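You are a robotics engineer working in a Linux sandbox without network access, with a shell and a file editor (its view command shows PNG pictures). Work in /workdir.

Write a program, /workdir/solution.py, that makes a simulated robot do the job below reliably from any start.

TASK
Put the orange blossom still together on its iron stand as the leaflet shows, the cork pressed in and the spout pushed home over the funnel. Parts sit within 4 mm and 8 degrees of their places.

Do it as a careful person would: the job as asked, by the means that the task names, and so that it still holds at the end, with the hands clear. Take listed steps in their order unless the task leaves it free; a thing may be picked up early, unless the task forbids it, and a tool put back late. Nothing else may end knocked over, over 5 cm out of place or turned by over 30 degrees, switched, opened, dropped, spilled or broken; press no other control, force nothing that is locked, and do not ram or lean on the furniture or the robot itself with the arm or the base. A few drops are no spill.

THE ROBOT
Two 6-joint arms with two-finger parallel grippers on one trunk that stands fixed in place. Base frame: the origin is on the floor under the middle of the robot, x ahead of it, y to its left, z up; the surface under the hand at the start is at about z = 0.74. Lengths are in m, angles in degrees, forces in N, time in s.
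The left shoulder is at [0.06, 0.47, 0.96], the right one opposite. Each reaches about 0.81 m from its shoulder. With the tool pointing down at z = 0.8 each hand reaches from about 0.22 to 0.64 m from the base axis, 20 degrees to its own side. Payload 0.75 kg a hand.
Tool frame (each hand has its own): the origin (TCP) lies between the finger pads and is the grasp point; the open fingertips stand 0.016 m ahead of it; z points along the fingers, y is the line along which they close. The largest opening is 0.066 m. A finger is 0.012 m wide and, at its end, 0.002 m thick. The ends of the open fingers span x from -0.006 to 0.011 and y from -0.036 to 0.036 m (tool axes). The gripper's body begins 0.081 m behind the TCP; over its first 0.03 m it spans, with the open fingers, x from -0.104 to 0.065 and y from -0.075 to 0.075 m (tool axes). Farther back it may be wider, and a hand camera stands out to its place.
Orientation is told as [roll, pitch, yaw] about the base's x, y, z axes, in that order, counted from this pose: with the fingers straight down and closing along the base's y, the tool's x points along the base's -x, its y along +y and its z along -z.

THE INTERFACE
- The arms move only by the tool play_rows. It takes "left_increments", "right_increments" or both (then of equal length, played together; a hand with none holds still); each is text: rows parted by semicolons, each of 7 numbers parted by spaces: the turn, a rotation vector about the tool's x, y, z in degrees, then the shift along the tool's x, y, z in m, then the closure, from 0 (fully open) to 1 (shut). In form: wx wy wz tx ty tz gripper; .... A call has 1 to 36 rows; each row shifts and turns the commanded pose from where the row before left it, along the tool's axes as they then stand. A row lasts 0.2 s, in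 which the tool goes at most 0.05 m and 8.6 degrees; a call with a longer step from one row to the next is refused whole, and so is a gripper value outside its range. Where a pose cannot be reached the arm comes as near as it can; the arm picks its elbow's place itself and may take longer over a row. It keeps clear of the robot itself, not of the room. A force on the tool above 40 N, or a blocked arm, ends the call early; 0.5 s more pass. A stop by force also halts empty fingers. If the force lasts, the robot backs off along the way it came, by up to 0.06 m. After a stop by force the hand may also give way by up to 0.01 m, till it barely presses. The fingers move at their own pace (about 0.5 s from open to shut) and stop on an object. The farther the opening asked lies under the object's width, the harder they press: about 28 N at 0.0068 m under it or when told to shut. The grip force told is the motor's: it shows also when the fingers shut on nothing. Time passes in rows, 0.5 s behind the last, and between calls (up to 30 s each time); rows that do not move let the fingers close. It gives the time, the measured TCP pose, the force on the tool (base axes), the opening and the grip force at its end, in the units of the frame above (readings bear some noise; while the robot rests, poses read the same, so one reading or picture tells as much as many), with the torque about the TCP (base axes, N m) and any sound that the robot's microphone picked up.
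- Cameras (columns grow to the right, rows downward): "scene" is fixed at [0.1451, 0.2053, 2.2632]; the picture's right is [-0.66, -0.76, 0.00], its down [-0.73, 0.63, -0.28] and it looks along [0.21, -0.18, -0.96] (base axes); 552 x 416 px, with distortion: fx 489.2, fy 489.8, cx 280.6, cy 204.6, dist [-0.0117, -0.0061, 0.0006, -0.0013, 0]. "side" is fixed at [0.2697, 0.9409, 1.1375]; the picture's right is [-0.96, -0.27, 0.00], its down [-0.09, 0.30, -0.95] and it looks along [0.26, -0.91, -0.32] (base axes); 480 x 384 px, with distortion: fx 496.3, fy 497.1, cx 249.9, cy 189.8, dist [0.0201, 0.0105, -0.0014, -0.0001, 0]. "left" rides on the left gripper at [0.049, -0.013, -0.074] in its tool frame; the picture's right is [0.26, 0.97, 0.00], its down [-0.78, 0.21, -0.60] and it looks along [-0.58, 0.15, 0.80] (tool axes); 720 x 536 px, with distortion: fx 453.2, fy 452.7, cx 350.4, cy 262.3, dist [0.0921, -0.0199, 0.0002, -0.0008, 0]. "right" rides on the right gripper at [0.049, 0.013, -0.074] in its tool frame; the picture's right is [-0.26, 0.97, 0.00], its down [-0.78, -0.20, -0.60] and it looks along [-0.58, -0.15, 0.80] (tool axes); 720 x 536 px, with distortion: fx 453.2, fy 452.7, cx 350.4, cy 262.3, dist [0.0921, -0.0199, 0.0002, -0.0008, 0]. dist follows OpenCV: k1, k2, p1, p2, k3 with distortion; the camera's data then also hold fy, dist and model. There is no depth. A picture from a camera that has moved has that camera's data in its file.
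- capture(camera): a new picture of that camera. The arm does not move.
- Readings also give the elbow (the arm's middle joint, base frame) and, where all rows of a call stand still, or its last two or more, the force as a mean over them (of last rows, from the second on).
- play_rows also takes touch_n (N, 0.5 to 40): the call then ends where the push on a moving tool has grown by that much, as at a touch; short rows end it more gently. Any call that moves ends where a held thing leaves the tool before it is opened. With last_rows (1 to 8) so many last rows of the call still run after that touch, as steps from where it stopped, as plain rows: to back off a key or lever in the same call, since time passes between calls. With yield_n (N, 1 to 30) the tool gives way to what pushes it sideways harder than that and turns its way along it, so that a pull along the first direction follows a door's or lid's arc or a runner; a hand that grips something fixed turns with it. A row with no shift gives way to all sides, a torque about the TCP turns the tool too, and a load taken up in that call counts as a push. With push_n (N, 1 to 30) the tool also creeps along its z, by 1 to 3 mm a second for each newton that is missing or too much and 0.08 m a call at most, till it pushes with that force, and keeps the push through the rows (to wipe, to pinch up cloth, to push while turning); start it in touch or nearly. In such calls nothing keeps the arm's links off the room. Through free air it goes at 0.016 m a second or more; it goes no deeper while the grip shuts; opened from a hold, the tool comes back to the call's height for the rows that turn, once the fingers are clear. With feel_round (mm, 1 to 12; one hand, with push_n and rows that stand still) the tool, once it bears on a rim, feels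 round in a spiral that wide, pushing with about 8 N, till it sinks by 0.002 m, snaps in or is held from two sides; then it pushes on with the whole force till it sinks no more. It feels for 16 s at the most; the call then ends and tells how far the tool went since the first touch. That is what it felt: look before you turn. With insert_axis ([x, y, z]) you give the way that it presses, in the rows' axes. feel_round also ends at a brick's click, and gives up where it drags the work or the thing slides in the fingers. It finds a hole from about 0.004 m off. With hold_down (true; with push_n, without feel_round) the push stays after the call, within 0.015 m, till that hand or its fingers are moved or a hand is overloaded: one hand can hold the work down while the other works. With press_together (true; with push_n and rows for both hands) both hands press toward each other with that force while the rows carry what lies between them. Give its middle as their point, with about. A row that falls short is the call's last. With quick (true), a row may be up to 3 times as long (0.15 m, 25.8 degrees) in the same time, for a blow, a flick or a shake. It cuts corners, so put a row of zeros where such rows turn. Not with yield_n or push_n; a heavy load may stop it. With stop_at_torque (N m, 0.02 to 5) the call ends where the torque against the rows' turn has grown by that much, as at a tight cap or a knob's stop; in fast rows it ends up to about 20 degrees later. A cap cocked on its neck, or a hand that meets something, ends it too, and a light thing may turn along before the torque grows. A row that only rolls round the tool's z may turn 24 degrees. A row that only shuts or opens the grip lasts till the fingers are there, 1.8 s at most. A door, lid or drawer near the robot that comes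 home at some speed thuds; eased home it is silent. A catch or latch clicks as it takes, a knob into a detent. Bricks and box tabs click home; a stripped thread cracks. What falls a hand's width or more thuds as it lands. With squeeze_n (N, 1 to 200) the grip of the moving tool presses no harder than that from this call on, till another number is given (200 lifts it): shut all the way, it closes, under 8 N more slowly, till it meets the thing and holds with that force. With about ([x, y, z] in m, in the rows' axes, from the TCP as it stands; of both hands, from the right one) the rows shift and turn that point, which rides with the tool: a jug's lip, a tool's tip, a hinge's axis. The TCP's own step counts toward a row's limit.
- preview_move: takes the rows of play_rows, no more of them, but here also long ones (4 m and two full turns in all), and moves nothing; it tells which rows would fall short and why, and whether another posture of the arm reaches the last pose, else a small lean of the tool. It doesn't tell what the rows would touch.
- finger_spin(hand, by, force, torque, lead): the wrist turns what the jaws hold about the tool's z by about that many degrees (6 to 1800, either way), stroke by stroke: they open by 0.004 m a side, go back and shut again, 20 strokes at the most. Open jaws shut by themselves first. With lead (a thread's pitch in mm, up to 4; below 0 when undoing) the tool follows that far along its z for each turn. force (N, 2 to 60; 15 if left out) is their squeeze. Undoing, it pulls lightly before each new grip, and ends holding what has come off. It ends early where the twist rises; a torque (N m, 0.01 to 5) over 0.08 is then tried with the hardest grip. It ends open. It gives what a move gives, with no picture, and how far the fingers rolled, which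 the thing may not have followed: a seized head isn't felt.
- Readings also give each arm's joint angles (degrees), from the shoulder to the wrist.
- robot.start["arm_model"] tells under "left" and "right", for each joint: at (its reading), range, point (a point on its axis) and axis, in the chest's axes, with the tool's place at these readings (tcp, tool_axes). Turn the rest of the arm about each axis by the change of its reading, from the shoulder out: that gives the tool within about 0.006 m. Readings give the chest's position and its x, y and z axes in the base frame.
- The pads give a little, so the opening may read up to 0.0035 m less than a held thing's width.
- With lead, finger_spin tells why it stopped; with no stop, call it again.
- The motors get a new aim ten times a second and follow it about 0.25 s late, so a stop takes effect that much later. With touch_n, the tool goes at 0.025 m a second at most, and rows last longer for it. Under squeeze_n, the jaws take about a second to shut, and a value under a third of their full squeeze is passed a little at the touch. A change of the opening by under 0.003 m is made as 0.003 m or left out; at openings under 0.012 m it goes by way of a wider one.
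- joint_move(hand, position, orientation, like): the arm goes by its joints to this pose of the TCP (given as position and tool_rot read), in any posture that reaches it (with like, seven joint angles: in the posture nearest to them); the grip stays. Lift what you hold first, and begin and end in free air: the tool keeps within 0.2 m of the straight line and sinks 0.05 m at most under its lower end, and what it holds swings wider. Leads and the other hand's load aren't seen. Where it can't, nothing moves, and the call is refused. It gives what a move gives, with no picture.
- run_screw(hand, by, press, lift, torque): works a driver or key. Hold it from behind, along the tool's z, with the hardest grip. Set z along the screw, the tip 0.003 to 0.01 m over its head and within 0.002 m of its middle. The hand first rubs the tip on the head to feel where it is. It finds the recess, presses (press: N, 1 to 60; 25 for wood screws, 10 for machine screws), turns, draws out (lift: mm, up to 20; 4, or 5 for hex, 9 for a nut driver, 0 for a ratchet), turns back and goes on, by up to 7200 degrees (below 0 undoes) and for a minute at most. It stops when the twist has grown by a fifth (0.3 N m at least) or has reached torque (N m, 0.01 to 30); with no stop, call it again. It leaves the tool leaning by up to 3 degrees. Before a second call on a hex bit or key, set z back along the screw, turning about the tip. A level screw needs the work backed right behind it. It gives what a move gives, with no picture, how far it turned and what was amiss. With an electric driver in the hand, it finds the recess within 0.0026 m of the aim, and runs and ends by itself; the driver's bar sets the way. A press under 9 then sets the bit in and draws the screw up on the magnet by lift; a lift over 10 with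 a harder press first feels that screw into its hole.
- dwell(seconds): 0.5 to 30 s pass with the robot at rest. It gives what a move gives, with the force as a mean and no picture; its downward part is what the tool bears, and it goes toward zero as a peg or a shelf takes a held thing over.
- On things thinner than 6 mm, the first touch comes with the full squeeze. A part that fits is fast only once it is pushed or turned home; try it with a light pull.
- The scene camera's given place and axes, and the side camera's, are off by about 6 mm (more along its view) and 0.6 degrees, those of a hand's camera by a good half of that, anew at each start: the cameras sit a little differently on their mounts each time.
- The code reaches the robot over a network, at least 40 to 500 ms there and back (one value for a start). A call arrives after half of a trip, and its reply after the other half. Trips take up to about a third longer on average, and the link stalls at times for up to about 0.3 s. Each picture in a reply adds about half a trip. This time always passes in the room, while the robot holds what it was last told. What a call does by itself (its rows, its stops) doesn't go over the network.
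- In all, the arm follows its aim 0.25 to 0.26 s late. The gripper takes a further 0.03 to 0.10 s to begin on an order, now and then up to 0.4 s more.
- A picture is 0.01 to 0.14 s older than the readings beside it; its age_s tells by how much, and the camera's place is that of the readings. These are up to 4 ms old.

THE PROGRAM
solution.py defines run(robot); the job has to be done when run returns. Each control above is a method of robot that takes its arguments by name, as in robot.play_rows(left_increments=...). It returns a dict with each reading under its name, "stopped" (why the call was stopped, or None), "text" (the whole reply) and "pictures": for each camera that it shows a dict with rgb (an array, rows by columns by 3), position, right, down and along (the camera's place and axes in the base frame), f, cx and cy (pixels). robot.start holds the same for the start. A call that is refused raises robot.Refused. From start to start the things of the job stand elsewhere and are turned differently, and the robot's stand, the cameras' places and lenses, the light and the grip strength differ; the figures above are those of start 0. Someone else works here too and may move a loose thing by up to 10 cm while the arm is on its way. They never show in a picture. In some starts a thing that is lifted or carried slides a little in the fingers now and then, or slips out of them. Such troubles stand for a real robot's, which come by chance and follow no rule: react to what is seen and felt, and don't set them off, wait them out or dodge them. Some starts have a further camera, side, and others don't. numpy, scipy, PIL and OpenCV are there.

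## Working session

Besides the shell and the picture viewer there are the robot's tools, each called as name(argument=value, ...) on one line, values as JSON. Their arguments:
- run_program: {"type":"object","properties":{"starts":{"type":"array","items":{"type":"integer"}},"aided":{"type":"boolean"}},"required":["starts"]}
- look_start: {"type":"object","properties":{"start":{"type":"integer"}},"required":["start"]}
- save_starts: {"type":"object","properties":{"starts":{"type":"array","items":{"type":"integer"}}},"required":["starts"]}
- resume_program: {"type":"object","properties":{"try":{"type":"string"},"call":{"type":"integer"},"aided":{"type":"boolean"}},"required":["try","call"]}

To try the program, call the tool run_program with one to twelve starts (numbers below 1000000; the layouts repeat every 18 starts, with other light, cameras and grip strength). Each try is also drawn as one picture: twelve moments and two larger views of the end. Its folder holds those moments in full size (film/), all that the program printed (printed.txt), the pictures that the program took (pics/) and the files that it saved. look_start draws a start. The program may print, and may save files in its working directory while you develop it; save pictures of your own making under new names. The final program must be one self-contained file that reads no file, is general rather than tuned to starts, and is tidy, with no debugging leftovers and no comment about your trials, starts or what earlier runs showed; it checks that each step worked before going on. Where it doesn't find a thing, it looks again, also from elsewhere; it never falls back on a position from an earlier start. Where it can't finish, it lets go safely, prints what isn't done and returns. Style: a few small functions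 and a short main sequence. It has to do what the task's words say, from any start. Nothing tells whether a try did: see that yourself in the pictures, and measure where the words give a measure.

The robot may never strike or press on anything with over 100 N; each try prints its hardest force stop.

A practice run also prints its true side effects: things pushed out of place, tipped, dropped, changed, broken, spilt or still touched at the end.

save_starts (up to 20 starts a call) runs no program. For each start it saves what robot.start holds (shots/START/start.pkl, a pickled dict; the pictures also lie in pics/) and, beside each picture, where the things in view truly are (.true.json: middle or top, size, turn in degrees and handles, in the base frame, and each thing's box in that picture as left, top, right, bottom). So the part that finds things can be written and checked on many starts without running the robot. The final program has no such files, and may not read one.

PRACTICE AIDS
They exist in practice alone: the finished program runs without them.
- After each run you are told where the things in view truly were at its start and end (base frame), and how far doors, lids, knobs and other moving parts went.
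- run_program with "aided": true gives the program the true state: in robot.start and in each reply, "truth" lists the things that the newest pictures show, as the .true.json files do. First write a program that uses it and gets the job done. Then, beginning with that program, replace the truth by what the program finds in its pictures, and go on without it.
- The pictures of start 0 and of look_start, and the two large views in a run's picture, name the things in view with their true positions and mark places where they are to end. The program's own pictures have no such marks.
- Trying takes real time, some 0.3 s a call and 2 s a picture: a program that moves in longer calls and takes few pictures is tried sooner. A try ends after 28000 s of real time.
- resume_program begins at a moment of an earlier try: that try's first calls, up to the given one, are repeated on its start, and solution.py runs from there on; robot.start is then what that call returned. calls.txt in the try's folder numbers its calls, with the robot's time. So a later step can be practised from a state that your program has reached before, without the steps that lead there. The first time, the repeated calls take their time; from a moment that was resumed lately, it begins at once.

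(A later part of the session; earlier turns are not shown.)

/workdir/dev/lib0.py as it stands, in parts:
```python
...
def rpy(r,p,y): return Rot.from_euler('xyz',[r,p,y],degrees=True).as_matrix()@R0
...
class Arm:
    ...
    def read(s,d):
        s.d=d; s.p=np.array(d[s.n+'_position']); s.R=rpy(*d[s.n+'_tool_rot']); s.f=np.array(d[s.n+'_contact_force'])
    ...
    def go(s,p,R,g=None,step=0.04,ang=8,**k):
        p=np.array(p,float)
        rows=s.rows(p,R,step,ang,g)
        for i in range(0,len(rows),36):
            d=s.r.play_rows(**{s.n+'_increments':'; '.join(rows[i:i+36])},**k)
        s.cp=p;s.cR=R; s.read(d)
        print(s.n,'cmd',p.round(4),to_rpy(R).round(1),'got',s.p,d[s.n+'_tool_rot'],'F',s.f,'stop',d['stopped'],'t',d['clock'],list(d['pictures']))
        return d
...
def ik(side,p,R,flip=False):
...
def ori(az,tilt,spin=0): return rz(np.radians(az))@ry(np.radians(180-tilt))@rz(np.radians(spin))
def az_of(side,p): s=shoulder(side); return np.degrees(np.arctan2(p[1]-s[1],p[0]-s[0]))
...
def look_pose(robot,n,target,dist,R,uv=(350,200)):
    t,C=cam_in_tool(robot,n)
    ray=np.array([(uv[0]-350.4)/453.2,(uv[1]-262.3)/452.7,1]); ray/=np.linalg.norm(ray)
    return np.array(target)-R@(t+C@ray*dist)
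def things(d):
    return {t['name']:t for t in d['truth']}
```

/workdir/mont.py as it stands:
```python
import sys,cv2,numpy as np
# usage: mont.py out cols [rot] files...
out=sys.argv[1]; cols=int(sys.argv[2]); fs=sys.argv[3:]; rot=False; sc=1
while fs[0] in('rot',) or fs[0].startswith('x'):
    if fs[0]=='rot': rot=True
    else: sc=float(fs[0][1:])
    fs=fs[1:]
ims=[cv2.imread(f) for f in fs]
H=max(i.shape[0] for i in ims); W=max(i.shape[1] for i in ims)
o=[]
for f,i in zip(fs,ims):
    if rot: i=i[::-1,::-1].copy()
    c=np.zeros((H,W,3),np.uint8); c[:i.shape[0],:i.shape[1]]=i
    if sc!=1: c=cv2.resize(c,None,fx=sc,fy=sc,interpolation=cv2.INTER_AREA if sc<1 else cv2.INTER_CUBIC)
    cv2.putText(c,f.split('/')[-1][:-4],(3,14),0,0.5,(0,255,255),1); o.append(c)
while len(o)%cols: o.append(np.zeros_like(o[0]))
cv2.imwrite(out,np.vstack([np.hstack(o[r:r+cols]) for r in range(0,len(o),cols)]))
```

```bash
cd /workdir; cat >> dev/lib0.py <<'E'
def survey(robot,plan):
    A={'left':Arm(robot,'left'),'right':Arm(robot,'right')}
    A['right'].go([0.25,-0.5,1.08],rpy(0,0,0)); A['left'].go([0.25,0.5,1.08],rpy(0,0,0))
    c=robot.capture(camera='scene'); T={k.split()[-1] if 'block' not in k else k[0]+'block':np.array(v['centre']) for k,v in things(c).items()}
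    log=[('scene','all',None,c)]; print(T)
    def shot(n,name,dist,daz,tilt,spin=0,uv=(350,200)):
        side=1 if n=='left' else -1; a=A[n]
        if name not in T: return
        R=ori(az_of(side,T[name])+daz,tilt,spin); p=look_pose(robot,n,T[name],dist,R,uv)
        q,dd=ik(side,p,R)
        if q is None or dd>0.6 or q[1]>69 or q[4]>124 or q[4]<14: print('skip',name,dd,q); return
        cam=p+R@[0.05,0,-0.08]
        for k,v in T.items():
            rad={'boiler':.075,'pan':.075,'cooler':.1,'bottle':.03,'lid':.07,'funnel':.03}.get(k,0); top=2*v[2]-0.74
            if np.linalg.norm(p[:2]-v[:2])<rad+0.05 and p[2]<top+0.03 or np.linalg.norm(cam[:2]-v[:2])<rad+0.08 and cam[2]<top+0.035: print('near',k); return
        if p[2]<0.775 or cam[2]<0.785: print('low'); return
        if np.linalg.norm(p[:2]-a.cp[:2])>0.01:
            a.go([*a.cp[:2],max(a.cp[2],0.93)],a.cR); a.go([*p[:2],max(p[2],0.93)],R)
        d=a.go(p,R); c=robot.capture(camera=n); log.append((n,name,d,c))
        if any('out of reach' in k for k in d): print('SHORT'); a.cp=a.p.copy(); a.cR=a.R.copy()
    last=None
    for s in plan:
        if last and s[0]!=last:
            a=A[last]; a.go([*a.cp[:2],max(a.cp[2],0.95)],a.cR); a.go([0.25,0.5 if last=='left' else -0.5,1.08],rpy(0,0,0))
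        shot(*s); last=s[0]
    pickle.dump(log,open('log.pkl','wb'))
E
cat dev/lib0.py > solution.py; cat >> solution.py <<'E'
def run(robot):
    survey(robot,[('left','boiler',0.25,0,0),('left','boiler',0.2,-50,40,0,(350,170)),('left','pan',0.25,0,5),('left','pan',0.2,-35,45,0,(350,170)),('left','pan',0.2,-20,30,60),
     ('left','ring',0.22,0,10),('left','ring',0.17,0,35,0,(350,130)),('left','disc',0.17,0,0),('left','disc',0.16,-20,42,0,(350,130)),('left','pipe',0.13,0,-10),('left','pipe',0.14,0,35,0,(350,150)),
     ('left','stand',0.26,0,20),('left','stand',0.22,0,40,0,(350,100)),
     ('right','lid',0.2,0,0),('right','lid',0.18,40,45,0,(350,150)),('right','stopper',0.12,0,10),('right','stopper',0.13,20,38,0,(350,130)),('right','funnel',0.14,0,5),('right','funnel',0.14,0,45),
     ('right','bottle',0.17,0,10),('right','bottle',0.18,20,48),('right','cooler',0.26,0,10),('right','cooler',0.2,0,25),('right','cooler',0.22,-25,45),('right','cooler',0.22,25,45),('right','cooler',0.22,0,25,70),('right','cooler',0.22,0,25,-70),
     ('right','stand',0.26,0,10),('right','stand',0.18,0,25)])
E
```

```text
(no output)
```

run_program(starts=[5,9,14,10], aided=true)

```text
start 5: the program ran to its end; ended at 80 s after 69 calls; force stops 0; side effects: none; picture: runs/008_start5/film.png
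truly, at the start (base frame, m): iron stand middle [0.513, -0.056, 0.748], turned -56.0 degrees; copper boiler middle [0.449, 0.47, 0.79], turned -102.0 degrees; blossom pan middle [0.66, 0.447, 0.776], turned -170.0 degrees; sieve disc middle [0.374, 0.287, 0.755], turned -114.0 degrees; cork ring middle [0.573, 0.218, 0.745], turned -84.0 degrees; copper cooler middle [0.631, -0.309, 0.792], turned -4.0 degrees; copper lid middle [0.369, -0.422, 0.765], turned 74.0 degrees; blossom water bottle middle [0.418, -0.25, 0.792], turned -10.0 degrees; tin funnel middle [0.298, -0.058, 0.756], turned -57.0 degrees; spout pipe middle [0.306, 0.094, 0.748], turned -94.0 degrees; cork stopper middle [0.293, -0.32, 0.753], turned -123.0 degrees; stopper block middle [0.335, -0.15, 0.749], turned -90.0 degrees; funnel block middle [0.345, -0.065, 0.751], turned -90.0 degrees
truly, at the end (base frame, m): iron stand middle [0.513, -0.056, 0.748], turned -56.0 degrees; copper boiler middle [0.449, 0.47, 0.79], turned -102.0 degrees; blossom pan middle [0.66, 0.447, 0.776], turned -170.0 degrees; sieve disc middle [0.374, 0.287, 0.755], turned -114.0 degrees; cork ring middle [0.573, 0.218, 0.745], turned -84.0 degrees; copper cooler middle [0.631, -0.309, 0.792], turned -4.0 degrees; copper lid middle [0.369, -0.422, 0.765], turned 74.0 degrees; blossom water bottle middle [0.418, -0.25, 0.792], turned -10.0 degrees; tin funnel middle [0.298, -0.058, 0.756], turned -57.0 degrees; spout pipe middle [0.306, 0.094, 0.748], turned -94.0 degrees; cork stopper middle [0.293, -0.32, 0.753], turned -123.0 degrees; funnel block middle [0.345, -0.065, 0.751], turned -90.0 degrees; stopper block middle [0.335, -0.15, 0.749], turned -90.0 degrees; leaflet middle [0.793, 0.047, 0.873],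 turned -95.0 degrees
ht cmd [ 0.2842 -0.073   0.93  ] [ 0. -5. 60.] got [ 0.2836 -0.0761  0.9307] [-0.2, -5.3, 59.4] F [-2.6 -4.7 -1.5] stop None t 54.5 []
right cmd [ 0.2842 -0.073   0.8033] [ 0. -5. 60.] got [ 0.2851 -0.0717  0.8111] [-0.2, -5.5, 59.8] F [-0.4 -0.1  2.8] stop None t 55.9 []
near funnel
near bottle
right cmd [ 0.2842 -0.073   0.93  ] [ 0. -5. 60.] got [ 0.2835 -0.0757  0.9159] [-0.3, -3.2, 59.7] F [ 0.4  0.2 -3.7] stop None t 57.5 []
right cmd [ 0.3576 -0.311   0.93  ] [  0.  -48.   51.6] got [ 0.3574 -0.3091  0.928 ] [-0.3, -47.3, 52.5] F [ 5.3  1.4 -1.5] stop None t 59.5 []
right cmd [ 0.3576 -0.311   0.8227] [  0.  -48.   51.6] got [ 0.3605 -0.3095  0.8319] [-1.1, -48.7, 52.9] F [0.1 0.5 2.1] stop None t 60.7 []
right cmd [ 0.3576 -0.311   0.93  ] [  0.  -48.   51.6] got [ 0.3545 -0.3108  0.9245] [1.4, -47.4, 50.3] F [ 0.3  0.9 -2.6] stop None t 62.1 []
right cmd [ 0.5323 -0.3167  0.9313] [  0.  -10.   15.7] got [ 0.5304 -0.3175  0.934 ] [0.7, -10.7, 15.7] F [-5.7 -2.5 -0.7] stop None t 64.1 []
right cmd [ 0.5323 -0.3167  0.9313] [  0.  -10.   15.7] got [ 0.5322 -0.318   0.9337] [0.4, -10.3, 15.8] F [-6.2 -2.7 -0.9] stop None t 64.9 []
near cooler
near cooler
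near cooler
right cmd [ 0.5323 -0.3167  0.9313] [  0.  -10.   15.7] got [ 0.5324 -0.3179  0.9338] [0.4, -10.3, 15.8] F [-5.6 -1.5 -1.3] stop None t 65.9 []
right cmd [ 0.5638 -0.2712  0.93  ] [ 23.7  -8.3 -56. ] got [ 0.5653 -0.2725  0.9372] [24.1, -8.0, -56.0] F [0.2 1.2 2.5] stop None t 68.3 []
right cmd [ 0.5638 -0.2712  0.8979] [ 23.7  -8.3 -56. ] got [ 0.5646 -0.271   0.9051] [24.1, -8.1, -56.1] F [-0.1 -0.2  2.6] stop None t 69.2 []
right cmd [ 0.5638 -0.2712  0.93  ] [ 23.7  -8.3 -56. ] got [ 0.5611 -0.2723  0.9113] [21.9, -7.7, -55.9] F [ 0.7 -0.8 -3.3] stop None t 70.1 []
right cmd [ 0.5672 -0.3735  0.93  ] [-23.7  -8.3  87.5] got [ 0.5663 -0.3712  0.9162] [-21.9, -8.5, 87.2] F [ 6.9  1.6 -0.6] stop None t 74.3 []
right cmd [ 0.5672 -0.3735  0.8865] [-23.7  -8.3  87.5] got [ 0.568  -0.3711  0.8947] [-24.1, -9.0, 87.8] F [0.3 0.7 2. ] stop None t 75.3 []
right cmd [ 0.5672 -0.3735  0.93  ] [-23.7  -8.3  87.5] got [ 0.5635 -0.3714  0.9129] [-21.7, -8.6, 87.6] F [ 0.9 -0.2 -3.3] stop None t 76.5 []
right cmd [ 0.4283 -0.1072  0.93  ] [  0.  -10.   42.4] got [ 0.4272 -0.1095  0.9321] [-0.5, -10.4, 42.8] F [-4.7 -4.1 -1.2] stop None t 78.7 []
right cmd [ 0.4283 -0.1072  0.8873] [  0.  -10.   42.4] got [ 0.429  -0.1062  0.8951] [-0.2, -10.5, 42.6] F [-0.9  1.3  2.1] stop None t 79.8 []
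near bottle

start 9: the program ran to its end; ended at 71 s after 65 calls; force stops 0; side effects: none; picture: runs/008_start9/film.png
truly, at the start (base frame, m): iron stand middle [0.536, 0.064, 0.748], turned -95.0 degrees; copper boiler middle [0.444, 0.566, 0.79], turned -11.0 degrees; blossom pan middle [0.649, 0.514, 0.776], turned -110.0 degrees; sieve disc middle [0.37, 0.247, 0.755], turned -123.0 degrees; cork ring middle [0.534, 0.295, 0.745], turned -89.0 degrees; copper cooler middle [0.566, -0.361, 0.792], turned 87.0 degrees; copper lid middle [0.373, -0.336, 0.765], turned 46.0 degrees; blossom water bottle middle [0.47, -0.162, 0.792], turned -105.0 degrees; tin funnel middle [0.606, -0.142, 0.763], turned 75.0 degrees; spout pipe middle [0.394, 0.105, 0.748], turned -70.0 degrees; cork stopper middle [0.394, -0.043, 0.753], turned 104.0 degrees; funnel block middle [0.345, -0.015, 0.751], turned -90.0 degrees; stopper block middle [0.335, -0.1, 0.749], turned -90.0 degrees
truly, at the end (base frame, m): iron stand middle [0.536, 0.064, 0.748], turned -95.0 degrees; copper boiler middle [0.444, 0.566, 0.79], turned -11.0 degrees; blossom pan middle [0.649, 0.514, 0.776], turned -110.0 degrees; sieve disc middle [0.37, 0.247, 0.755], turned -123.0 degrees; cork ring middle [0.534, 0.295, 0.745], turned -89.0 degrees; copper cooler middle [0.566, -0.361, 0.792], turned 87.0 degrees; copper lid middle [0.373, -0.336, 0.765], turned 46.0 degrees; blossom water bottle middle [0.47, -0.162, 0.792], turned -105.0 degrees; tin funnel middle [0.606, -0.142, 0.763], turned 75.0 degrees; spout pipe middle [0.394, 0.105, 0.748], turned -70.0 degrees; cork stopper middle [0.394, -0.043, 0.753], turned 104.0 degrees; funnel block middle [0.345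, -0.015, 0.751], turned -90.0 degrees; stopper block middle [0.335, -0.1, 0.749], turned -90.0 degrees; leaflet middle [0.817, 0.111, 0.873], turned -90.0 degrees
0.1 -0.3 -3.9] stop None t 44.9 []
right cmd [ 0.415  -0.2285  0.93  ] [  0.  -48.   56.9] got [ 0.4135 -0.2294  0.9318] [-1.6, -47.4, 58.8] F [-0.5 -0.3  1.9] stop None t 47.0 []
right cmd [ 0.415  -0.2285  0.822 ] [  0.  -48.   56.9] got [ 0.4204 -0.2307  0.8275] [-1.5, -47.7, 58.5] F [1.  1.7 1.7] stop None t 48.2 []
right cmd [ 0.415  -0.2285  0.93  ] [  0.  -48.   56.9] got [ 0.4121 -0.2344  0.9106] [1.4, -45.8, 55.5] F [-0.6 -0.3 -2.8] stop None t 49.4 []
right cmd [ 0.4661 -0.3623  0.931 ] [  0.  -10.   12.2] got [ 0.4633 -0.362   0.93  ] [-0.5, -10.1, 12.5] F [-6.3 -2.4 -0.6] stop None t 51.6 []
right cmd [ 0.4661 -0.3623  0.931 ] [  0.  -10.   12.2] got [ 0.4641 -0.3632  0.93  ] [-0.6, -9.5, 12.4] F [-7.4 -1.4 -1.5] stop None t 52.3 []
near cooler
near cooler
near cooler
right cmd [ 0.4661 -0.3623  0.931 ] [  0.  -10.   12.2] got [ 0.4644 -0.3632  0.9301] [-0.6, -9.6, 12.4] F [-7.1 -1.3 -0.8] stop None t 53.2 []
right cmd [ 0.5012 -0.3182  0.93  ] [ 23.7  -8.3 -59.6] got [ 0.5026 -0.3207  0.932 ] [23.5, -8.8, -59.7] F [ 0.2 -1.3  2.2] stop None t 55.7 []
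right cmd [ 0.5012 -0.3182  0.8978] [ 23.7  -8.3 -59.6] got [ 0.5027 -0.3203  0.9009] [23.7, -8.8, -59.8] F [ 1.3 -0.1  2.9] stop None t 56.4 []
right cmd [ 0.5012 -0.3182  0.93  ] [ 23.7  -8.3 -59.6] got [ 0.4974 -0.3225  0.908 ] [21.1, -8.4, -59.5] F [-0.6 -0.4 -3. ] stop None t 57.3 []
right cmd [ 0.4979 -0.4221  0.93  ] [-23.7  -8.3  83.9] got [ 0.4998 -0.4224  0.9188] [-22.2, -7.7, 83.7] F [ 6.9  0.9 -1.3] stop None t 61.4 []
right cmd [ 0.4979 -0.4221  0.8861] [-23.7  -8.3  83.9] got [ 0.5007 -0.4232  0.8917] [-23.9, -8.1, 84.1] F [1.4 1.1 3.6] stop None t 62.4 []
right cmd [ 0.4979 -0.4221  0.93  ] [-23.7  -8.3  83.9] got [ 0.4945 -0.4237  0.9129] [-21.3, -7.7, 83.8] F [ 0.2 -1.5 -4.3] stop None t 63.4 []
right cmd [0.4561 0.0041 0.93  ] [  0.  -10.   48.3] got [ 0.4609 -0.003   0.9219] [-1.1, -9.2, 48.7] F [-4.7 -6.6 -0.9] stop None t 66.3 []
right cmd [0.4561 0.0041 0.887 ] [  0.  -10.   48.3] got [ 0.4567 -0.0075  0.8527] [-1.1, -6.5, 48.6] F [10.1 12.5 -0.7] stop None t 67.3 []
right cmd [0.4561 0.0041 0.93  ] [  0.  -10.   48.3] got [ 0.4591 -0.0023  0.9176] [-1.0, -8.9, 48.4] F [-5.  -5.5 -1.5] stop None t 68.3 []
right cmd [0.484  0.0204 0.93  ] [  0.  -25.   48.3] got [0.4821 0.0144 0.8958] [-0.9, -21.2, 49.0] F [ 9.1 11.9  0.2] stop None t 69.3 []
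right cmd [0.484  0.0204 0.8092] [  0.  -25.   48.3] got [0.4851 0.0127 0.8075] [-1.0, -24.6, 49.3] F [1.5 1.7 1.8] stop None t 70.6 []

start 14: the program ran to its end; ended at 67 s after 61 calls; force stops 0; side effects: none; picture: runs/008_start14/film.png
truly, at the start (base frame, m): iron stand middle [0.621, -0.122, 0.748], turned -64.0 degrees; copper boiler middle [0.417, 0.349, 0.79], turned -71.0 degrees; blossom pan middle [0.693, 0.372, 0.776], turned 104.0 degrees; sieve disc middle [0.439, 0.16, 0.755], turned 88.0 degrees; cork ring middle [0.597, 0.166, 0.745], turned 88.0 degrees; copper cooler middle [0.609, -0.438, 0.792], turned -86.0 degrees; copper lid middle [0.42, -0.534, 0.765], turned 38.0 degrees; blossom water bottle middle [0.472, -0.349, 0.792], turned -110.0 degrees; tin funnel middle [0.461, -0.107, 0.767], turned -81.0 degrees; spout pipe middle [0.381, -0.078, 0.748], turned -110.0 degrees; cork stopper middle [0.45, 0.053, 0.753], turned -16.0 degrees; stopper block middle [0.385, -0.25, 0.749], turned -90.0 degrees; funnel block middle [0.461, -0.107, 0.751], turned -81.0 degrees
truly, at the end (base frame, m): iron stand middle [0.621, -0.122, 0.748], turned -64.0 degrees; copper boiler middle [0.417, 0.349, 0.79], turned -71.0 degrees; blossom pan middle [0.693, 0.372, 0.776], turned 104.0 degrees; sieve disc middle [0.439, 0.16, 0.755], turned 88.0 degrees; cork ring middle [0.597, 0.166, 0.745], turned 88.0 degrees; copper cooler middle [0.609, -0.438, 0.792], turned -86.0 degrees; copper lid middle [0.42, -0.534, 0.765], turned 38.0 degrees; blossom water bottle middle [0.472, -0.349, 0.792], turned -110.0 degrees; tin funnel middle [0.461, -0.107, 0.767], turned -81.0 degrees; spout pipe middle [0.381, -0.078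, 0.748], turned -110.0 degrees; cork stopper middle [0.45, 0.053, 0.753], turned -16.0 degrees; funnel block middle [0.461, -0.107, 0.751], turned -81.0 degrees; stopper block middle [0.385, -0.25, 0.749], turned -90.0 degrees; leaflet middle [0.891, -0.06, 0.873], turned -87.0 degrees
1] stop None t 40.6 []
right cmd [ 0.3973 -0.3919  0.93  ] [  0.  -48.   36.4] got [ 0.3997 -0.3933  0.9361] [-0.9, -48.8, 36.8] F [-1.1 -0.2  2.2] stop None t 43.0 []
right cmd [ 0.3973 -0.3919  0.8217] [  0.  -48.   36.4] got [ 0.4008 -0.3899  0.8286] [-0.4, -49.0, 36.8] F [ 0.6 -0.2  2.9] stop None t 44.2 []
right cmd [ 0.3973 -0.3919  0.93  ] [  0.  -48.   36.4] got [ 0.3943 -0.3915  0.9217] [2.2, -47.5, 34.4] F [ 0.1 -0.3 -3.1] stop None t 45.5 []
right cmd [ 0.5101 -0.4241  0.9307] [  0.  -10.    3.3] got [ 0.5076 -0.4236  0.9329] [0.7, -10.7, 3.1] F [-5.4 -0.8 -0.8] stop None t 47.5 []
right cmd [ 0.5101 -0.4241  0.9307] [  0.  -10.    3.3] got [ 0.5084 -0.424   0.9325] [0.5, -10.3, 3.1] F [-6.  -1.  -0.1] stop None t 48.3 []
near cooler
near cooler
near cooler
right cmd [ 0.5101 -0.4241  0.9307] [  0.  -10.    3.3] got [ 0.5086 -0.424   0.9326] [0.5, -10.3, 3.1] F [-5.  -0.9 -0.8] stop None t 49.2 []
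right cmd [ 0.5516 -0.3857  0.93  ] [ 23.7  -8.3 -68.4] got [ 0.5531 -0.3856  0.9369] [24.3, -7.7, -68.5] F [2.1 0.1 2.1] stop None t 51.6 []
right cmd [ 0.5516 -0.3857  0.8975] [ 23.7  -8.3 -68.4] got [ 0.5528 -0.3845  0.9067] [24.4, -7.7, -68.7] F [1.2 0.6 1.8] stop None t 52.4 []
right cmd [ 0.5516 -0.3857  0.93  ] [ 23.7  -8.3 -68.4] got [ 0.5488 -0.3853  0.9146] [22.0, -7.4, -68.4] F [-0.2 -0.3 -3.3] stop None t 53.3 []
right cmd [ 0.5325 -0.4881  0.93  ] [-23.7  -8.3  75.1] got [ 0.5332 -0.4851  0.9193] [-22.1, -8.7, 74.9] F [ 6.8 -0.2 -1.1] stop None t 57.5 []
right cmd [ 0.5325 -0.4881  0.8858] [-23.7  -8.3  75.1] got [ 0.5336 -0.4854  0.8923] [-23.9, -8.9, 75.3] F [0.8 0.7 2.9] stop None t 58.5 []
right cmd [ 0.5325 -0.4881  0.93  ] [-23.7  -8.3  75.1] got [ 0.5293 -0.485   0.913 ] [-21.7, -8.5, 75.1] F [-0.1  1.4 -3.2] stop None t 59.6 []
right cmd [ 0.5274 -0.157   0.93  ] [  0.  -10.   31.8] got [ 0.5265 -0.1598  0.9327] [-0.2, -10.3, 32.0] F [-7.2 -4.8 -2.6] stop None t 62.0 []
right cmd [ 0.5274 -0.157   0.8867] [  0.  -10.   31.8] got [ 0.5289 -0.1577  0.8956] [-0.1, -10.6, 31.8] F [0.9 1.3 2.1] stop None t 63.0 []
right cmd [ 0.5274 -0.157   0.93  ] [  0.  -10.   31.8] got [ 0.5257 -0.1596  0.9125] [-0.2, -8.4, 31.8] F [-1.8 -1.7 -2.5] stop None t 64.1 []
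right cmd [ 0.5588 -0.1491  0.93  ] [  0.  -25.   31.8] got [ 0.5553 -0.1487  0.911 ] [0.0, -22.4, 31.9] F [ 8.   5.8 -1.1] stop None t 65.1 []
right cmd [ 0.5588 -0.1491  0.8088] [  0.  -25.   31.8] got [ 0.5586 -0.1465  0.8157] [-0.1, -25.4, 31.8] F [1.2 0.8 2.1] stop None t 66.5 []

start 10: the program ran to its end; ended at 75 s after 65 calls; force stops 0; side effects: none; picture: runs/008_start10/film.png
truly, at the start (base frame, m): iron stand middle [0.517, -0.001, 0.748], turned -1.0 degrees; copper boiler middle [0.435, 0.592, 0.79], turned 164.0 degrees; blossom pan middle [0.648, 0.495, 0.776], turned -106.0 degrees; sieve disc middle [0.37, 0.271, 0.755], turned 35.0 degrees; cork ring middle [0.567, 0.3, 0.745], turned -87.0 degrees; copper cooler middle [0.637, -0.326, 0.792], turned 85.0 degrees; copper lid middle [0.467, -0.401, 0.765], turned 177.0 degrees; blossom water bottle middle [0.339, -0.291, 0.792], turned -106.0 degrees; tin funnel middle [0.414, -0.147, 0.763], turned -4.0 degrees; spout pipe middle [0.335, 0.085, 0.748], turned -79.0 degrees; cork stopper middle [0.318, -0.184, 0.753], turned 5.0 degrees; stopper block middle [0.335, -0.1, 0.749], turned -90.0 degrees; funnel block middle [0.345, -0.015, 0.751], turned -90.0 degrees
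truly, at the end (base frame, m): iron stand middle [0.517, -0.001, 0.748], turned -1.0 degrees; copper boiler middle [0.435, 0.592, 0.79], turned 164.0 degrees; blossom pan middle [0.648, 0.495, 0.776], turned -106.0 degrees; sieve disc middle [0.413, 0.181, 0.755], turned 33.0 degrees; cork ring middle [0.567, 0.3, 0.745], turned -87.0 degrees; copper cooler middle [0.637, -0.326, 0.792], turned 85.0 degrees; copper lid middle [0.467, -0.401, 0.765], turned 177.0 degrees; blossom water bottle middle [0.339, -0.291, 0.792], turned -106.0 degrees; tin funnel middle [0.414, -0.147, 0.763], turned -4.0 degrees; spout pipe middle [0.335, 0.085, 0.748], turned -79.0 degrees; cork stopper middle [0.318, -0.184, 0.753], turned 5.0 degrees; funnel block middle [0.345, -0.015, 0.751], turned -90.0 degrees; stopper block middle [0.335, -0.1, 0.749], turned -90.0 degrees; leaflet middle [0.824, 0.018, 0.873], turned -81.0 degrees
-2.7] stop None t 48.6 []
right cmd [ 0.2799 -0.3538  0.93  ] [  0.  -48.   52.7] got [ 0.2801 -0.3531  0.93  ] [0.8, -48.4, 52.2] F [ 5.4  1.1 -1.3] stop None t 50.9 []
right cmd [ 0.2799 -0.3538  0.8218] [  0.  -48.   52.7] got [ 0.283  -0.3509  0.8274] [-0.8, -49.3, 53.6] F [ 1.9 -1.5  2.8] stop None t 52.1 []
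right cmd [ 0.2799 -0.3538  0.93  ] [  0.  -48.   52.7] got [ 0.275  -0.351   0.9254] [2.2, -48.5, 50.8] F [ 0.4  2.3 -2.7] stop None t 53.5 []
right cmd [ 0.5374 -0.3314  0.931 ] [ -0. -10.  14.] got [ 0.5347 -0.3309  0.9322] [1.0, -10.3, 13.6] F [-5.7 -1.2 -1.1] stop None t 55.5 []
right cmd [ 0.5374 -0.3314  0.931 ] [ -0. -10.  14.] got [ 0.536  -0.3308  0.9316] [0.9, -10.0, 13.6] F [-6.3 -3.  -1.5] stop None t 56.4 []
near cooler
near cooler
near cooler
right cmd [ 0.5374 -0.3314  0.931 ] [ -0. -10.  14.] got [ 0.5361 -0.3306  0.9317] [0.9, -10.0, 13.6] F [-6.4 -3.3  0.2] stop None t 57.4 []
right cmd [ 0.5702 -0.2856  0.93  ] [ 23.7  -8.3 -57.7] got [ 0.5697 -0.2856  0.9345] [24.3, -7.6, -57.9] F [-2.5 -1.4  0.4] stop None t 60.0 []
right cmd [ 0.5702 -0.2856  0.8974] [ 23.7  -8.3 -57.7] got [ 0.5712 -0.2848  0.9043] [24.4, -7.7, -58.1] F [ 1.6 -0.1  2.8] stop None t 60.8 []
right cmd [ 0.5702 -0.2856  0.93  ] [ 23.7  -8.3 -57.7] got [ 0.5669 -0.287   0.9071] [21.8, -7.3, -57.8] F [ 0.1 -0.4 -3.9] stop None t 61.8 []
right cmd [ 0.5717 -0.3895  0.93  ] [-23.7  -8.3  85.8] got [ 0.5708 -0.387   0.9153] [-21.7, -8.8, 85.3] F [ 7.6  1.1 -0.4] stop None t 66.0 []
right cmd [ 0.5717 -0.3895  0.8864] [-23.7  -8.3  85.8] got [ 0.5729 -0.3869  0.8946] [-23.9, -9.3, 85.8] F [0.6 0.  2.5] stop None t 67.0 []
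right cmd [ 0.5717 -0.3895  0.93  ] [-23.7  -8.3  85.8] got [ 0.5672 -0.3881  0.9123] [-21.4, -8.9, 85.5] F [ 0.   0.2 -4. ] stop None t 68.2 []
right cmd [ 0.4351 -0.058   0.93  ] [  0.  -10.   45.7] got [ 0.4374 -0.0613  0.9355] [-0.1, -10.4, 45.8] F [-6.5 -6.2 -1.1] stop None t 70.6 []
right cmd [ 0.4351 -0.058   0.887 ] [  0.  -10.   45.7] got [ 0.437  -0.0579  0.8974] [0.0, -10.7, 45.5] F [1.  1.2 2.2] stop None t 71.6 []
right cmd [ 0.4351 -0.058   0.93  ] [  0.  -10.   45.7] got [ 0.4356 -0.0599  0.9173] [-0.1, -8.6, 45.4] F [-1.7 -1.5 -2.2] stop None t 72.8 []
right cmd [ 0.4636 -0.043   0.93  ] [  0.  -25.   45.7] got [ 0.4619 -0.042   0.9127] [0.3, -22.8, 45.8] F [ 6.2  6.8 -0.6] stop None t 73.8 []
right cmd [ 0.4636 -0.043   0.8089] [  0.  -25.   45.7] got [ 0.4643 -0.0393  0.8207] [0.4, -25.6, 45.9] F [1.1 0.6 2.1] stop None t 75.2 []
```

```bash
cd /workdir;  ls -l --time-style=full-iso runs/008*/printed.txt; grep -c 'SHORT' runs/008*/printed.txt; for r in runs/008*; do ls $r/pics/*.png | wc -l; done
```

```text
-rw-r--r-- 1 agent agent 7631 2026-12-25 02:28:30.935046935 +0000 runs/008_start10/printed.txt
-rw-r--r-- 1 agent agent 7327 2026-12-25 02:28:20.896274253 +0000 runs/008_start14/printed.txt
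-rw-r--r-- 1 agent agent 7928 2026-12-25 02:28:38.031047234 +0000 runs/008_start5/printed.txt
-rw-r--r-- 1 agent agent 7874 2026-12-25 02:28:27.813097620 +0000 runs/008_start9/printed.txt
runs/008_start10/printed.txt:0
runs/008_start14/printed.txt:0
runs/008_start5/printed.txt:0
runs/008_start9/printed.txt:0
20
19
21
20
```

```bash
cd /workdir; cat > dump.py <<'E'
import pickle,cv2,glob,os
os.makedirs('d',exist_ok=True)
DB={}
for r in ['005_start8','008_start5','008_start9','008_start10','008_start14']:
    log=pickle.load(open(f'runs/{r}/log.pkl','rb')); st=int(r.split('start')[1])
    for i,(n,name,d,c) in enumerate(log):
        key=f's{st}_{i:02d}_{name}'
        cv2.imwrite(f'd/{key}.png',c['pictures'][n]['rgb'][:,:,::-1])
        DB[key]=dict(start=st,cam=n,pic=c['pictures'][n],truth=c['truth'],read=None if d is None else {k:v for k,v in d.items() if k not in('truth','pictures')})
pickle.dump(DB,open('d/db.pkl','wb')); print(list(DB))
E
python3 dump.py; python3 mont.py v/a.png 3 rot x0.75 d/s5*cooler.png d/s9*cooler.png d/s10*_pan.png d/s10*lid.png
```

```text
['s8_00_boiler', 's8_01_boiler', 's8_02_pan', 's8_03_ring', 's8_04_ring', 's8_05_sieve', 's8_06_sieve', 's8_07_spout', 's8_08_spout', 's8_09_spout', 's8_10_spout', 's8_11_funnel', 's8_12_lid', 's8_13_lid', 's8_14_cork', 's8_15_cork', 's8_16_sblock', 's8_17_fblock', 's8_18_bottle', 's8_19_bottle', 's8_20_cooler', 's8_21_cooler', 's8_22_cooler', 's8_23_stand', 's8_24_stand', 's5_00_all', 's5_01_boiler', 's5_02_pan', 's5_03_pan', 's5_04_ring', 's5_05_disc', 's5_06_disc', 's5_07_pipe', 's5_08_stand', 's5_09_stand', 's5_10_lid', 's5_11_funnel', 's5_12_bottle', 's5_13_cooler', 's5_14_cooler', 's5_15_cooler', 's5_16_stand', 's9_00_all', 's9_01_boiler', 's9_02_pan', 's9_03_pan', 's9_04_ring', 's9_05_disc', 's9_06_disc',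 's9_07_pipe', 's9_08_stand', 's9_09_lid', 's9_10_bottle', 's9_11_cooler', 's9_12_cooler', 's9_13_cooler', 's9_14_stand', 's9_15_stand', 's10_00_all', 's10_01_boiler', 's10_02_pan', 's10_03_pan', 's10_04_ring', 's10_05_disc', 's10_06_disc', 's10_07_pipe', 's10_08_stand', 's10_09_lid', 's10_10_bottle', 's10_11_cooler', 's10_12_cooler', 's10_13_cooler', 's10_14_stand', 's10_15_stand', 's14_00_all', 's14_01_boiler', 's14_02_pan', 's14_03_pan', 's14_04_ring', 's14_05_disc', 's14_06_pipe', 's14_07_stand', 's14_08_lid', 's14_09_bottle', 's14_10_cooler', 's14_11_cooler', 's14_12_cooler', 's14_13_stand', 's14_14_stand']
```

View /workdir/v/a.png

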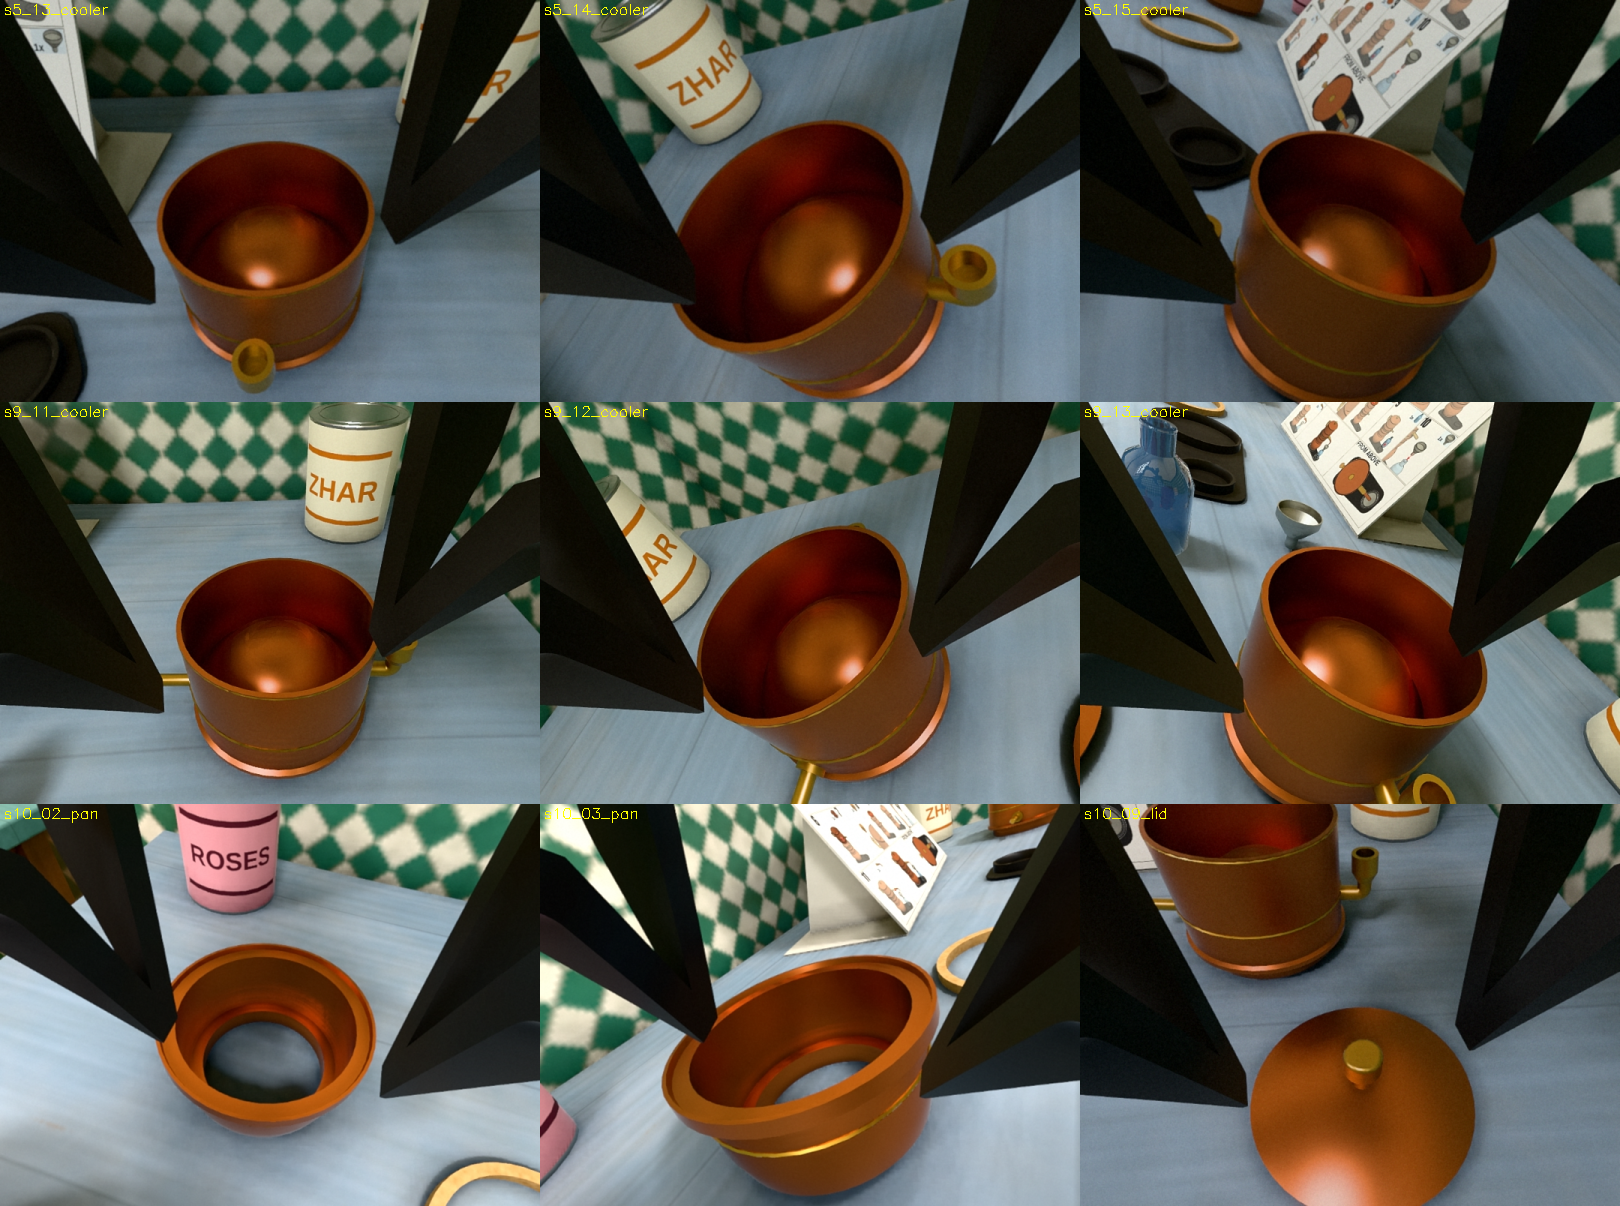

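```bash
cd /workdir; python3 - <<'E'
s=open('dev/lib0.py').read()
s=s.replace("""        print(s.n,'cmd'""","""        if 0: print(s.n,'cmd'""")
s=s.replace("print('skip',name,dd,q); return","return").replace("print('near',k); return","return").replace("print('low'); return","return").replace("; print(T)","")
s=s.replace("a.cR=a.R.copy()\n    last=None","a.cR=a.R.copy()\n        return True\n    last=None")
s=s.replace("        shot(*s); last=s[0]","""        last=s[0]
        if s[1]=='grip':
            a=A[s[0]]; a.go([*a.cp[:2],max(a.cp[2],0.95)],a.cR); a.go([0.45,0.2 if s[0]=='left' else -0.2,0.93],rpy(0,10,0))
            for g in (0,0.3,0.6,0.85,1):
                a.go(a.cp,a.cR,g=g); d=a.go(a.cp,a.cR); log.append((s[0],'grip',d,robot.capture(camera=s[0])))
            a.go(a.cp,a.cR,g=0); continue
        ok=False
        for f in (1,1.15,1.3,1.5):
            for dz in (0,15,-15,30,-30,45,-45,60,-60):
                ok=ok or shot(s[0],s[1],s[2]*f,s[3]+dz,*s[4:])""")
open('dev/lib0.py','w').write(s)
E
cat dev/lib0.py > solution.py; cat >> solution.py <<'E'
def run(robot):
    survey(robot,[('left','boiler',0.22,-40,52,0,(350,215)),('left','pan',0.22,-20,52,0,(350,185)),('left','disc',0.17,-20,50,0,(350,130)),('left','pipe',0.14,0,45,0,(350,130)),('left','stand',0.22,0,50,0,(350,160)),('left','grip'),
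     ('right','lid',0.18,40,50,0,(350,170)),('right','stopper',0.12,20,48,0,(350,130)),('right','stopper',0.12,0,5),('right','funnel',0.14,0,10),('right','funnel',0.14,0,50,0,(350,170)),
     ('right','bottle',0.2,0,20),('right','bottle',0.18,20,52,0,(350,240)),('right','cooler',0.24,-25,52,0,(350,220)),('right','cooler',0.24,25,52,0,(350,220)),('right','cooler',0.24,0,35),('right','grip')])
E
```

```text
(no output)
```

run_program(starts=[6,13], aided=true)

```text
start 6: the program ran to its end; ended at 100 s after 101 calls; force stops 0; side effects: none; picture: runs/009_start6/film.png
truly, at the start (base frame, m): iron stand middle [0.589, -0.025, 0.748], turned 40.0 degrees; copper boiler middle [0.455, 0.467, 0.79], turned -5.0 degrees; blossom pan middle [0.725, 0.537, 0.776], turned -16.0 degrees; sieve disc middle [0.414, 0.211, 0.755], turned 88.0 degrees; cork ring middle [0.605, 0.258, 0.745], turned -92.0 degrees; copper cooler middle [0.623, -0.3, 0.792], turned 89.0 degrees; copper lid middle [0.438, -0.413, 0.765], turned -86.0 degrees; blossom water bottle middle [0.472, -0.233, 0.792], turned 160.0 degrees; tin funnel middle [0.367, -0.233, 0.763], turned 95.0 degrees; spout pipe middle [0.399, 0.077, 0.748], turned -98.0 degrees; cork stopper middle [0.339, -0.007, 0.753], turned -170.0 degrees; stopper block middle [0.385, -0.15, 0.749], turned -90.0 degrees; funnel block middle [0.395, -0.065, 0.751], turned -90.0 degrees
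truly, at the end (base frame, m): iron stand middle [0.589, -0.025, 0.748], turned 40.0 degrees; copper boiler middle [0.455, 0.467, 0.79], turned -5.0 degrees; blossom pan middle [0.725, 0.537, 0.776], turned -16.0 degrees; sieve disc middle [0.414, 0.211, 0.755], turned 88.0 degrees; cork ring middle [0.605, 0.258, 0.745], turned -92.0 degrees; copper cooler middle [0.623, -0.3, 0.792], turned 89.0 degrees; copper lid middle [0.438, -0.413, 0.765], turned -86.0 degrees; blossom water bottle middle [0.472, -0.233, 0.792], turned 160.0 degrees; tin funnel middle [0.367, -0.233, 0.763], turned 95.0 degrees; spout pipe middle [0.399, 0.077, 0.748], turned -98.0 degrees; cork stopper middle [0.339, -0.007, 0.753], turned -170.0 degrees; stopper block middle [0.385, -0.15, 0.749], turned -90.0 degrees; funnel block middle [0.395, -0.065, 0.751], turned -90.0 degrees
SHORT
SHORT

start 13: the program ran to its end; ended at 114 s after 97 calls; force stops 0; side effects: none; picture: runs/009_start13/film.png
truly, at the start (base frame, m): iron stand middle [0.563, 0.093, 0.748], turned 76.0 degrees; copper boiler middle [0.434, 0.581, 0.79], turned -154.0 degrees; blossom pan middle [0.664, 0.519, 0.776], turned -138.0 degrees; sieve disc middle [0.382, 0.354, 0.755], turned -55.0 degrees; cork ring middle [0.591, 0.322, 0.745], turned -1.0 degrees; copper cooler middle [0.629, -0.338, 0.792], turned 118.0 degrees; copper lid middle [0.382, -0.372, 0.765], turned -135.0 degrees; blossom water bottle middle [0.397, -0.18, 0.792], turned -127.0 degrees; tin funnel middle [0.412, -0.043, 0.763], turned 87.0 degrees; spout pipe middle [0.344, 0.095, 0.748], turned -112.0 degrees; cork stopper middle [0.525, -0.081, 0.753], turned 137.0 degrees; stopper block middle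 [0.335, -0.1, 0.749], turned -90.0 degrees; funnel block middle [0.345, -0.015, 0.751], turned -90.0 degrees
truly, at the end (base frame, m): iron stand middle [0.563, 0.093, 0.748], turned 76.0 degrees; copper boiler middle [0.434, 0.581, 0.79], turned -154.0 degrees; blossom pan middle [0.664, 0.519, 0.776], turned -138.0 degrees; sieve disc middle [0.382, 0.354, 0.755], turned -55.0 degrees; cork ring middle [0.591, 0.322, 0.745], turned -1.0 degrees; copper cooler middle [0.629, -0.338, 0.792], turned 118.0 degrees; copper lid middle [0.382, -0.372, 0.765], turned -135.0 degrees; blossom water bottle middle [0.397, -0.18, 0.792], turned -127.0 degrees; tin funnel middle [0.412, -0.043, 0.763], turned 87.0 degrees; spout pipe middle [0.344, 0.095, 0.748], turned -112.0 degrees; cork stopper middle [0.525, -0.081, 0.753], turned 137.0 degrees; stopper block middle [0.335, -0.1, 0.749], turned -90.0 degrees; funnel block middle [0.345, -0.015, 0.751], turned -90.0 degrees; leaflet middle [0.8, 0.146, 0.873], turned -95.0 degrees
SHORT
SHORT
```

```bash
cd /workdir; sed -i "s/'008_start14'\]/'008_start14','009_start6','009_start13']/; s/; print(list(DB))/; print([k for k in DB if k[:3] in('s6_','s13')])/" dump.py; python3 dump.py
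```

```text
['s6_00_all', 's6_01_boiler', 's6_02_pan', 's6_03_disc', 's6_04_pipe', 's6_05_stand', 's6_06_grip', 's6_07_grip', 's6_08_grip', 's6_09_grip', 's6_10_grip', 's6_11_lid', 's6_12_stopper', 's6_13_stopper', 's6_14_funnel', 's6_15_funnel', 's6_16_bottle', 's6_17_bottle', 's6_18_cooler', 's6_19_cooler', 's6_20_cooler', 's6_21_grip', 's6_22_grip', 's6_23_grip', 's6_24_grip', 's6_25_grip', 's13_00_all', 's13_01_boiler', 's13_02_pan', 's13_03_disc', 's13_04_pipe', 's13_05_stand', 's13_06_grip', 's13_07_grip', 's13_08_grip', 's13_09_grip', 's13_10_grip', 's13_11_lid', 's13_12_stopper', 's13_13_funnel', 's13_14_funnel', 's13_15_bottle', 's13_16_bottle', 's13_17_cooler', 's13_18_cooler', 's13_19_cooler', 's13_20_grip', 's13_21_grip', 's13_22_grip', 's13_23_grip', 's13_24_grip']
```

```bash
cd /workdir; python3 mont.py v/a.png 3 rot x0.75 d/s6_0[1-5]*.png d/s6_1[1258]*.png d/s6_19*.png d/s13_16*.png d/s13_17*.png
```

```text
(no output)
```

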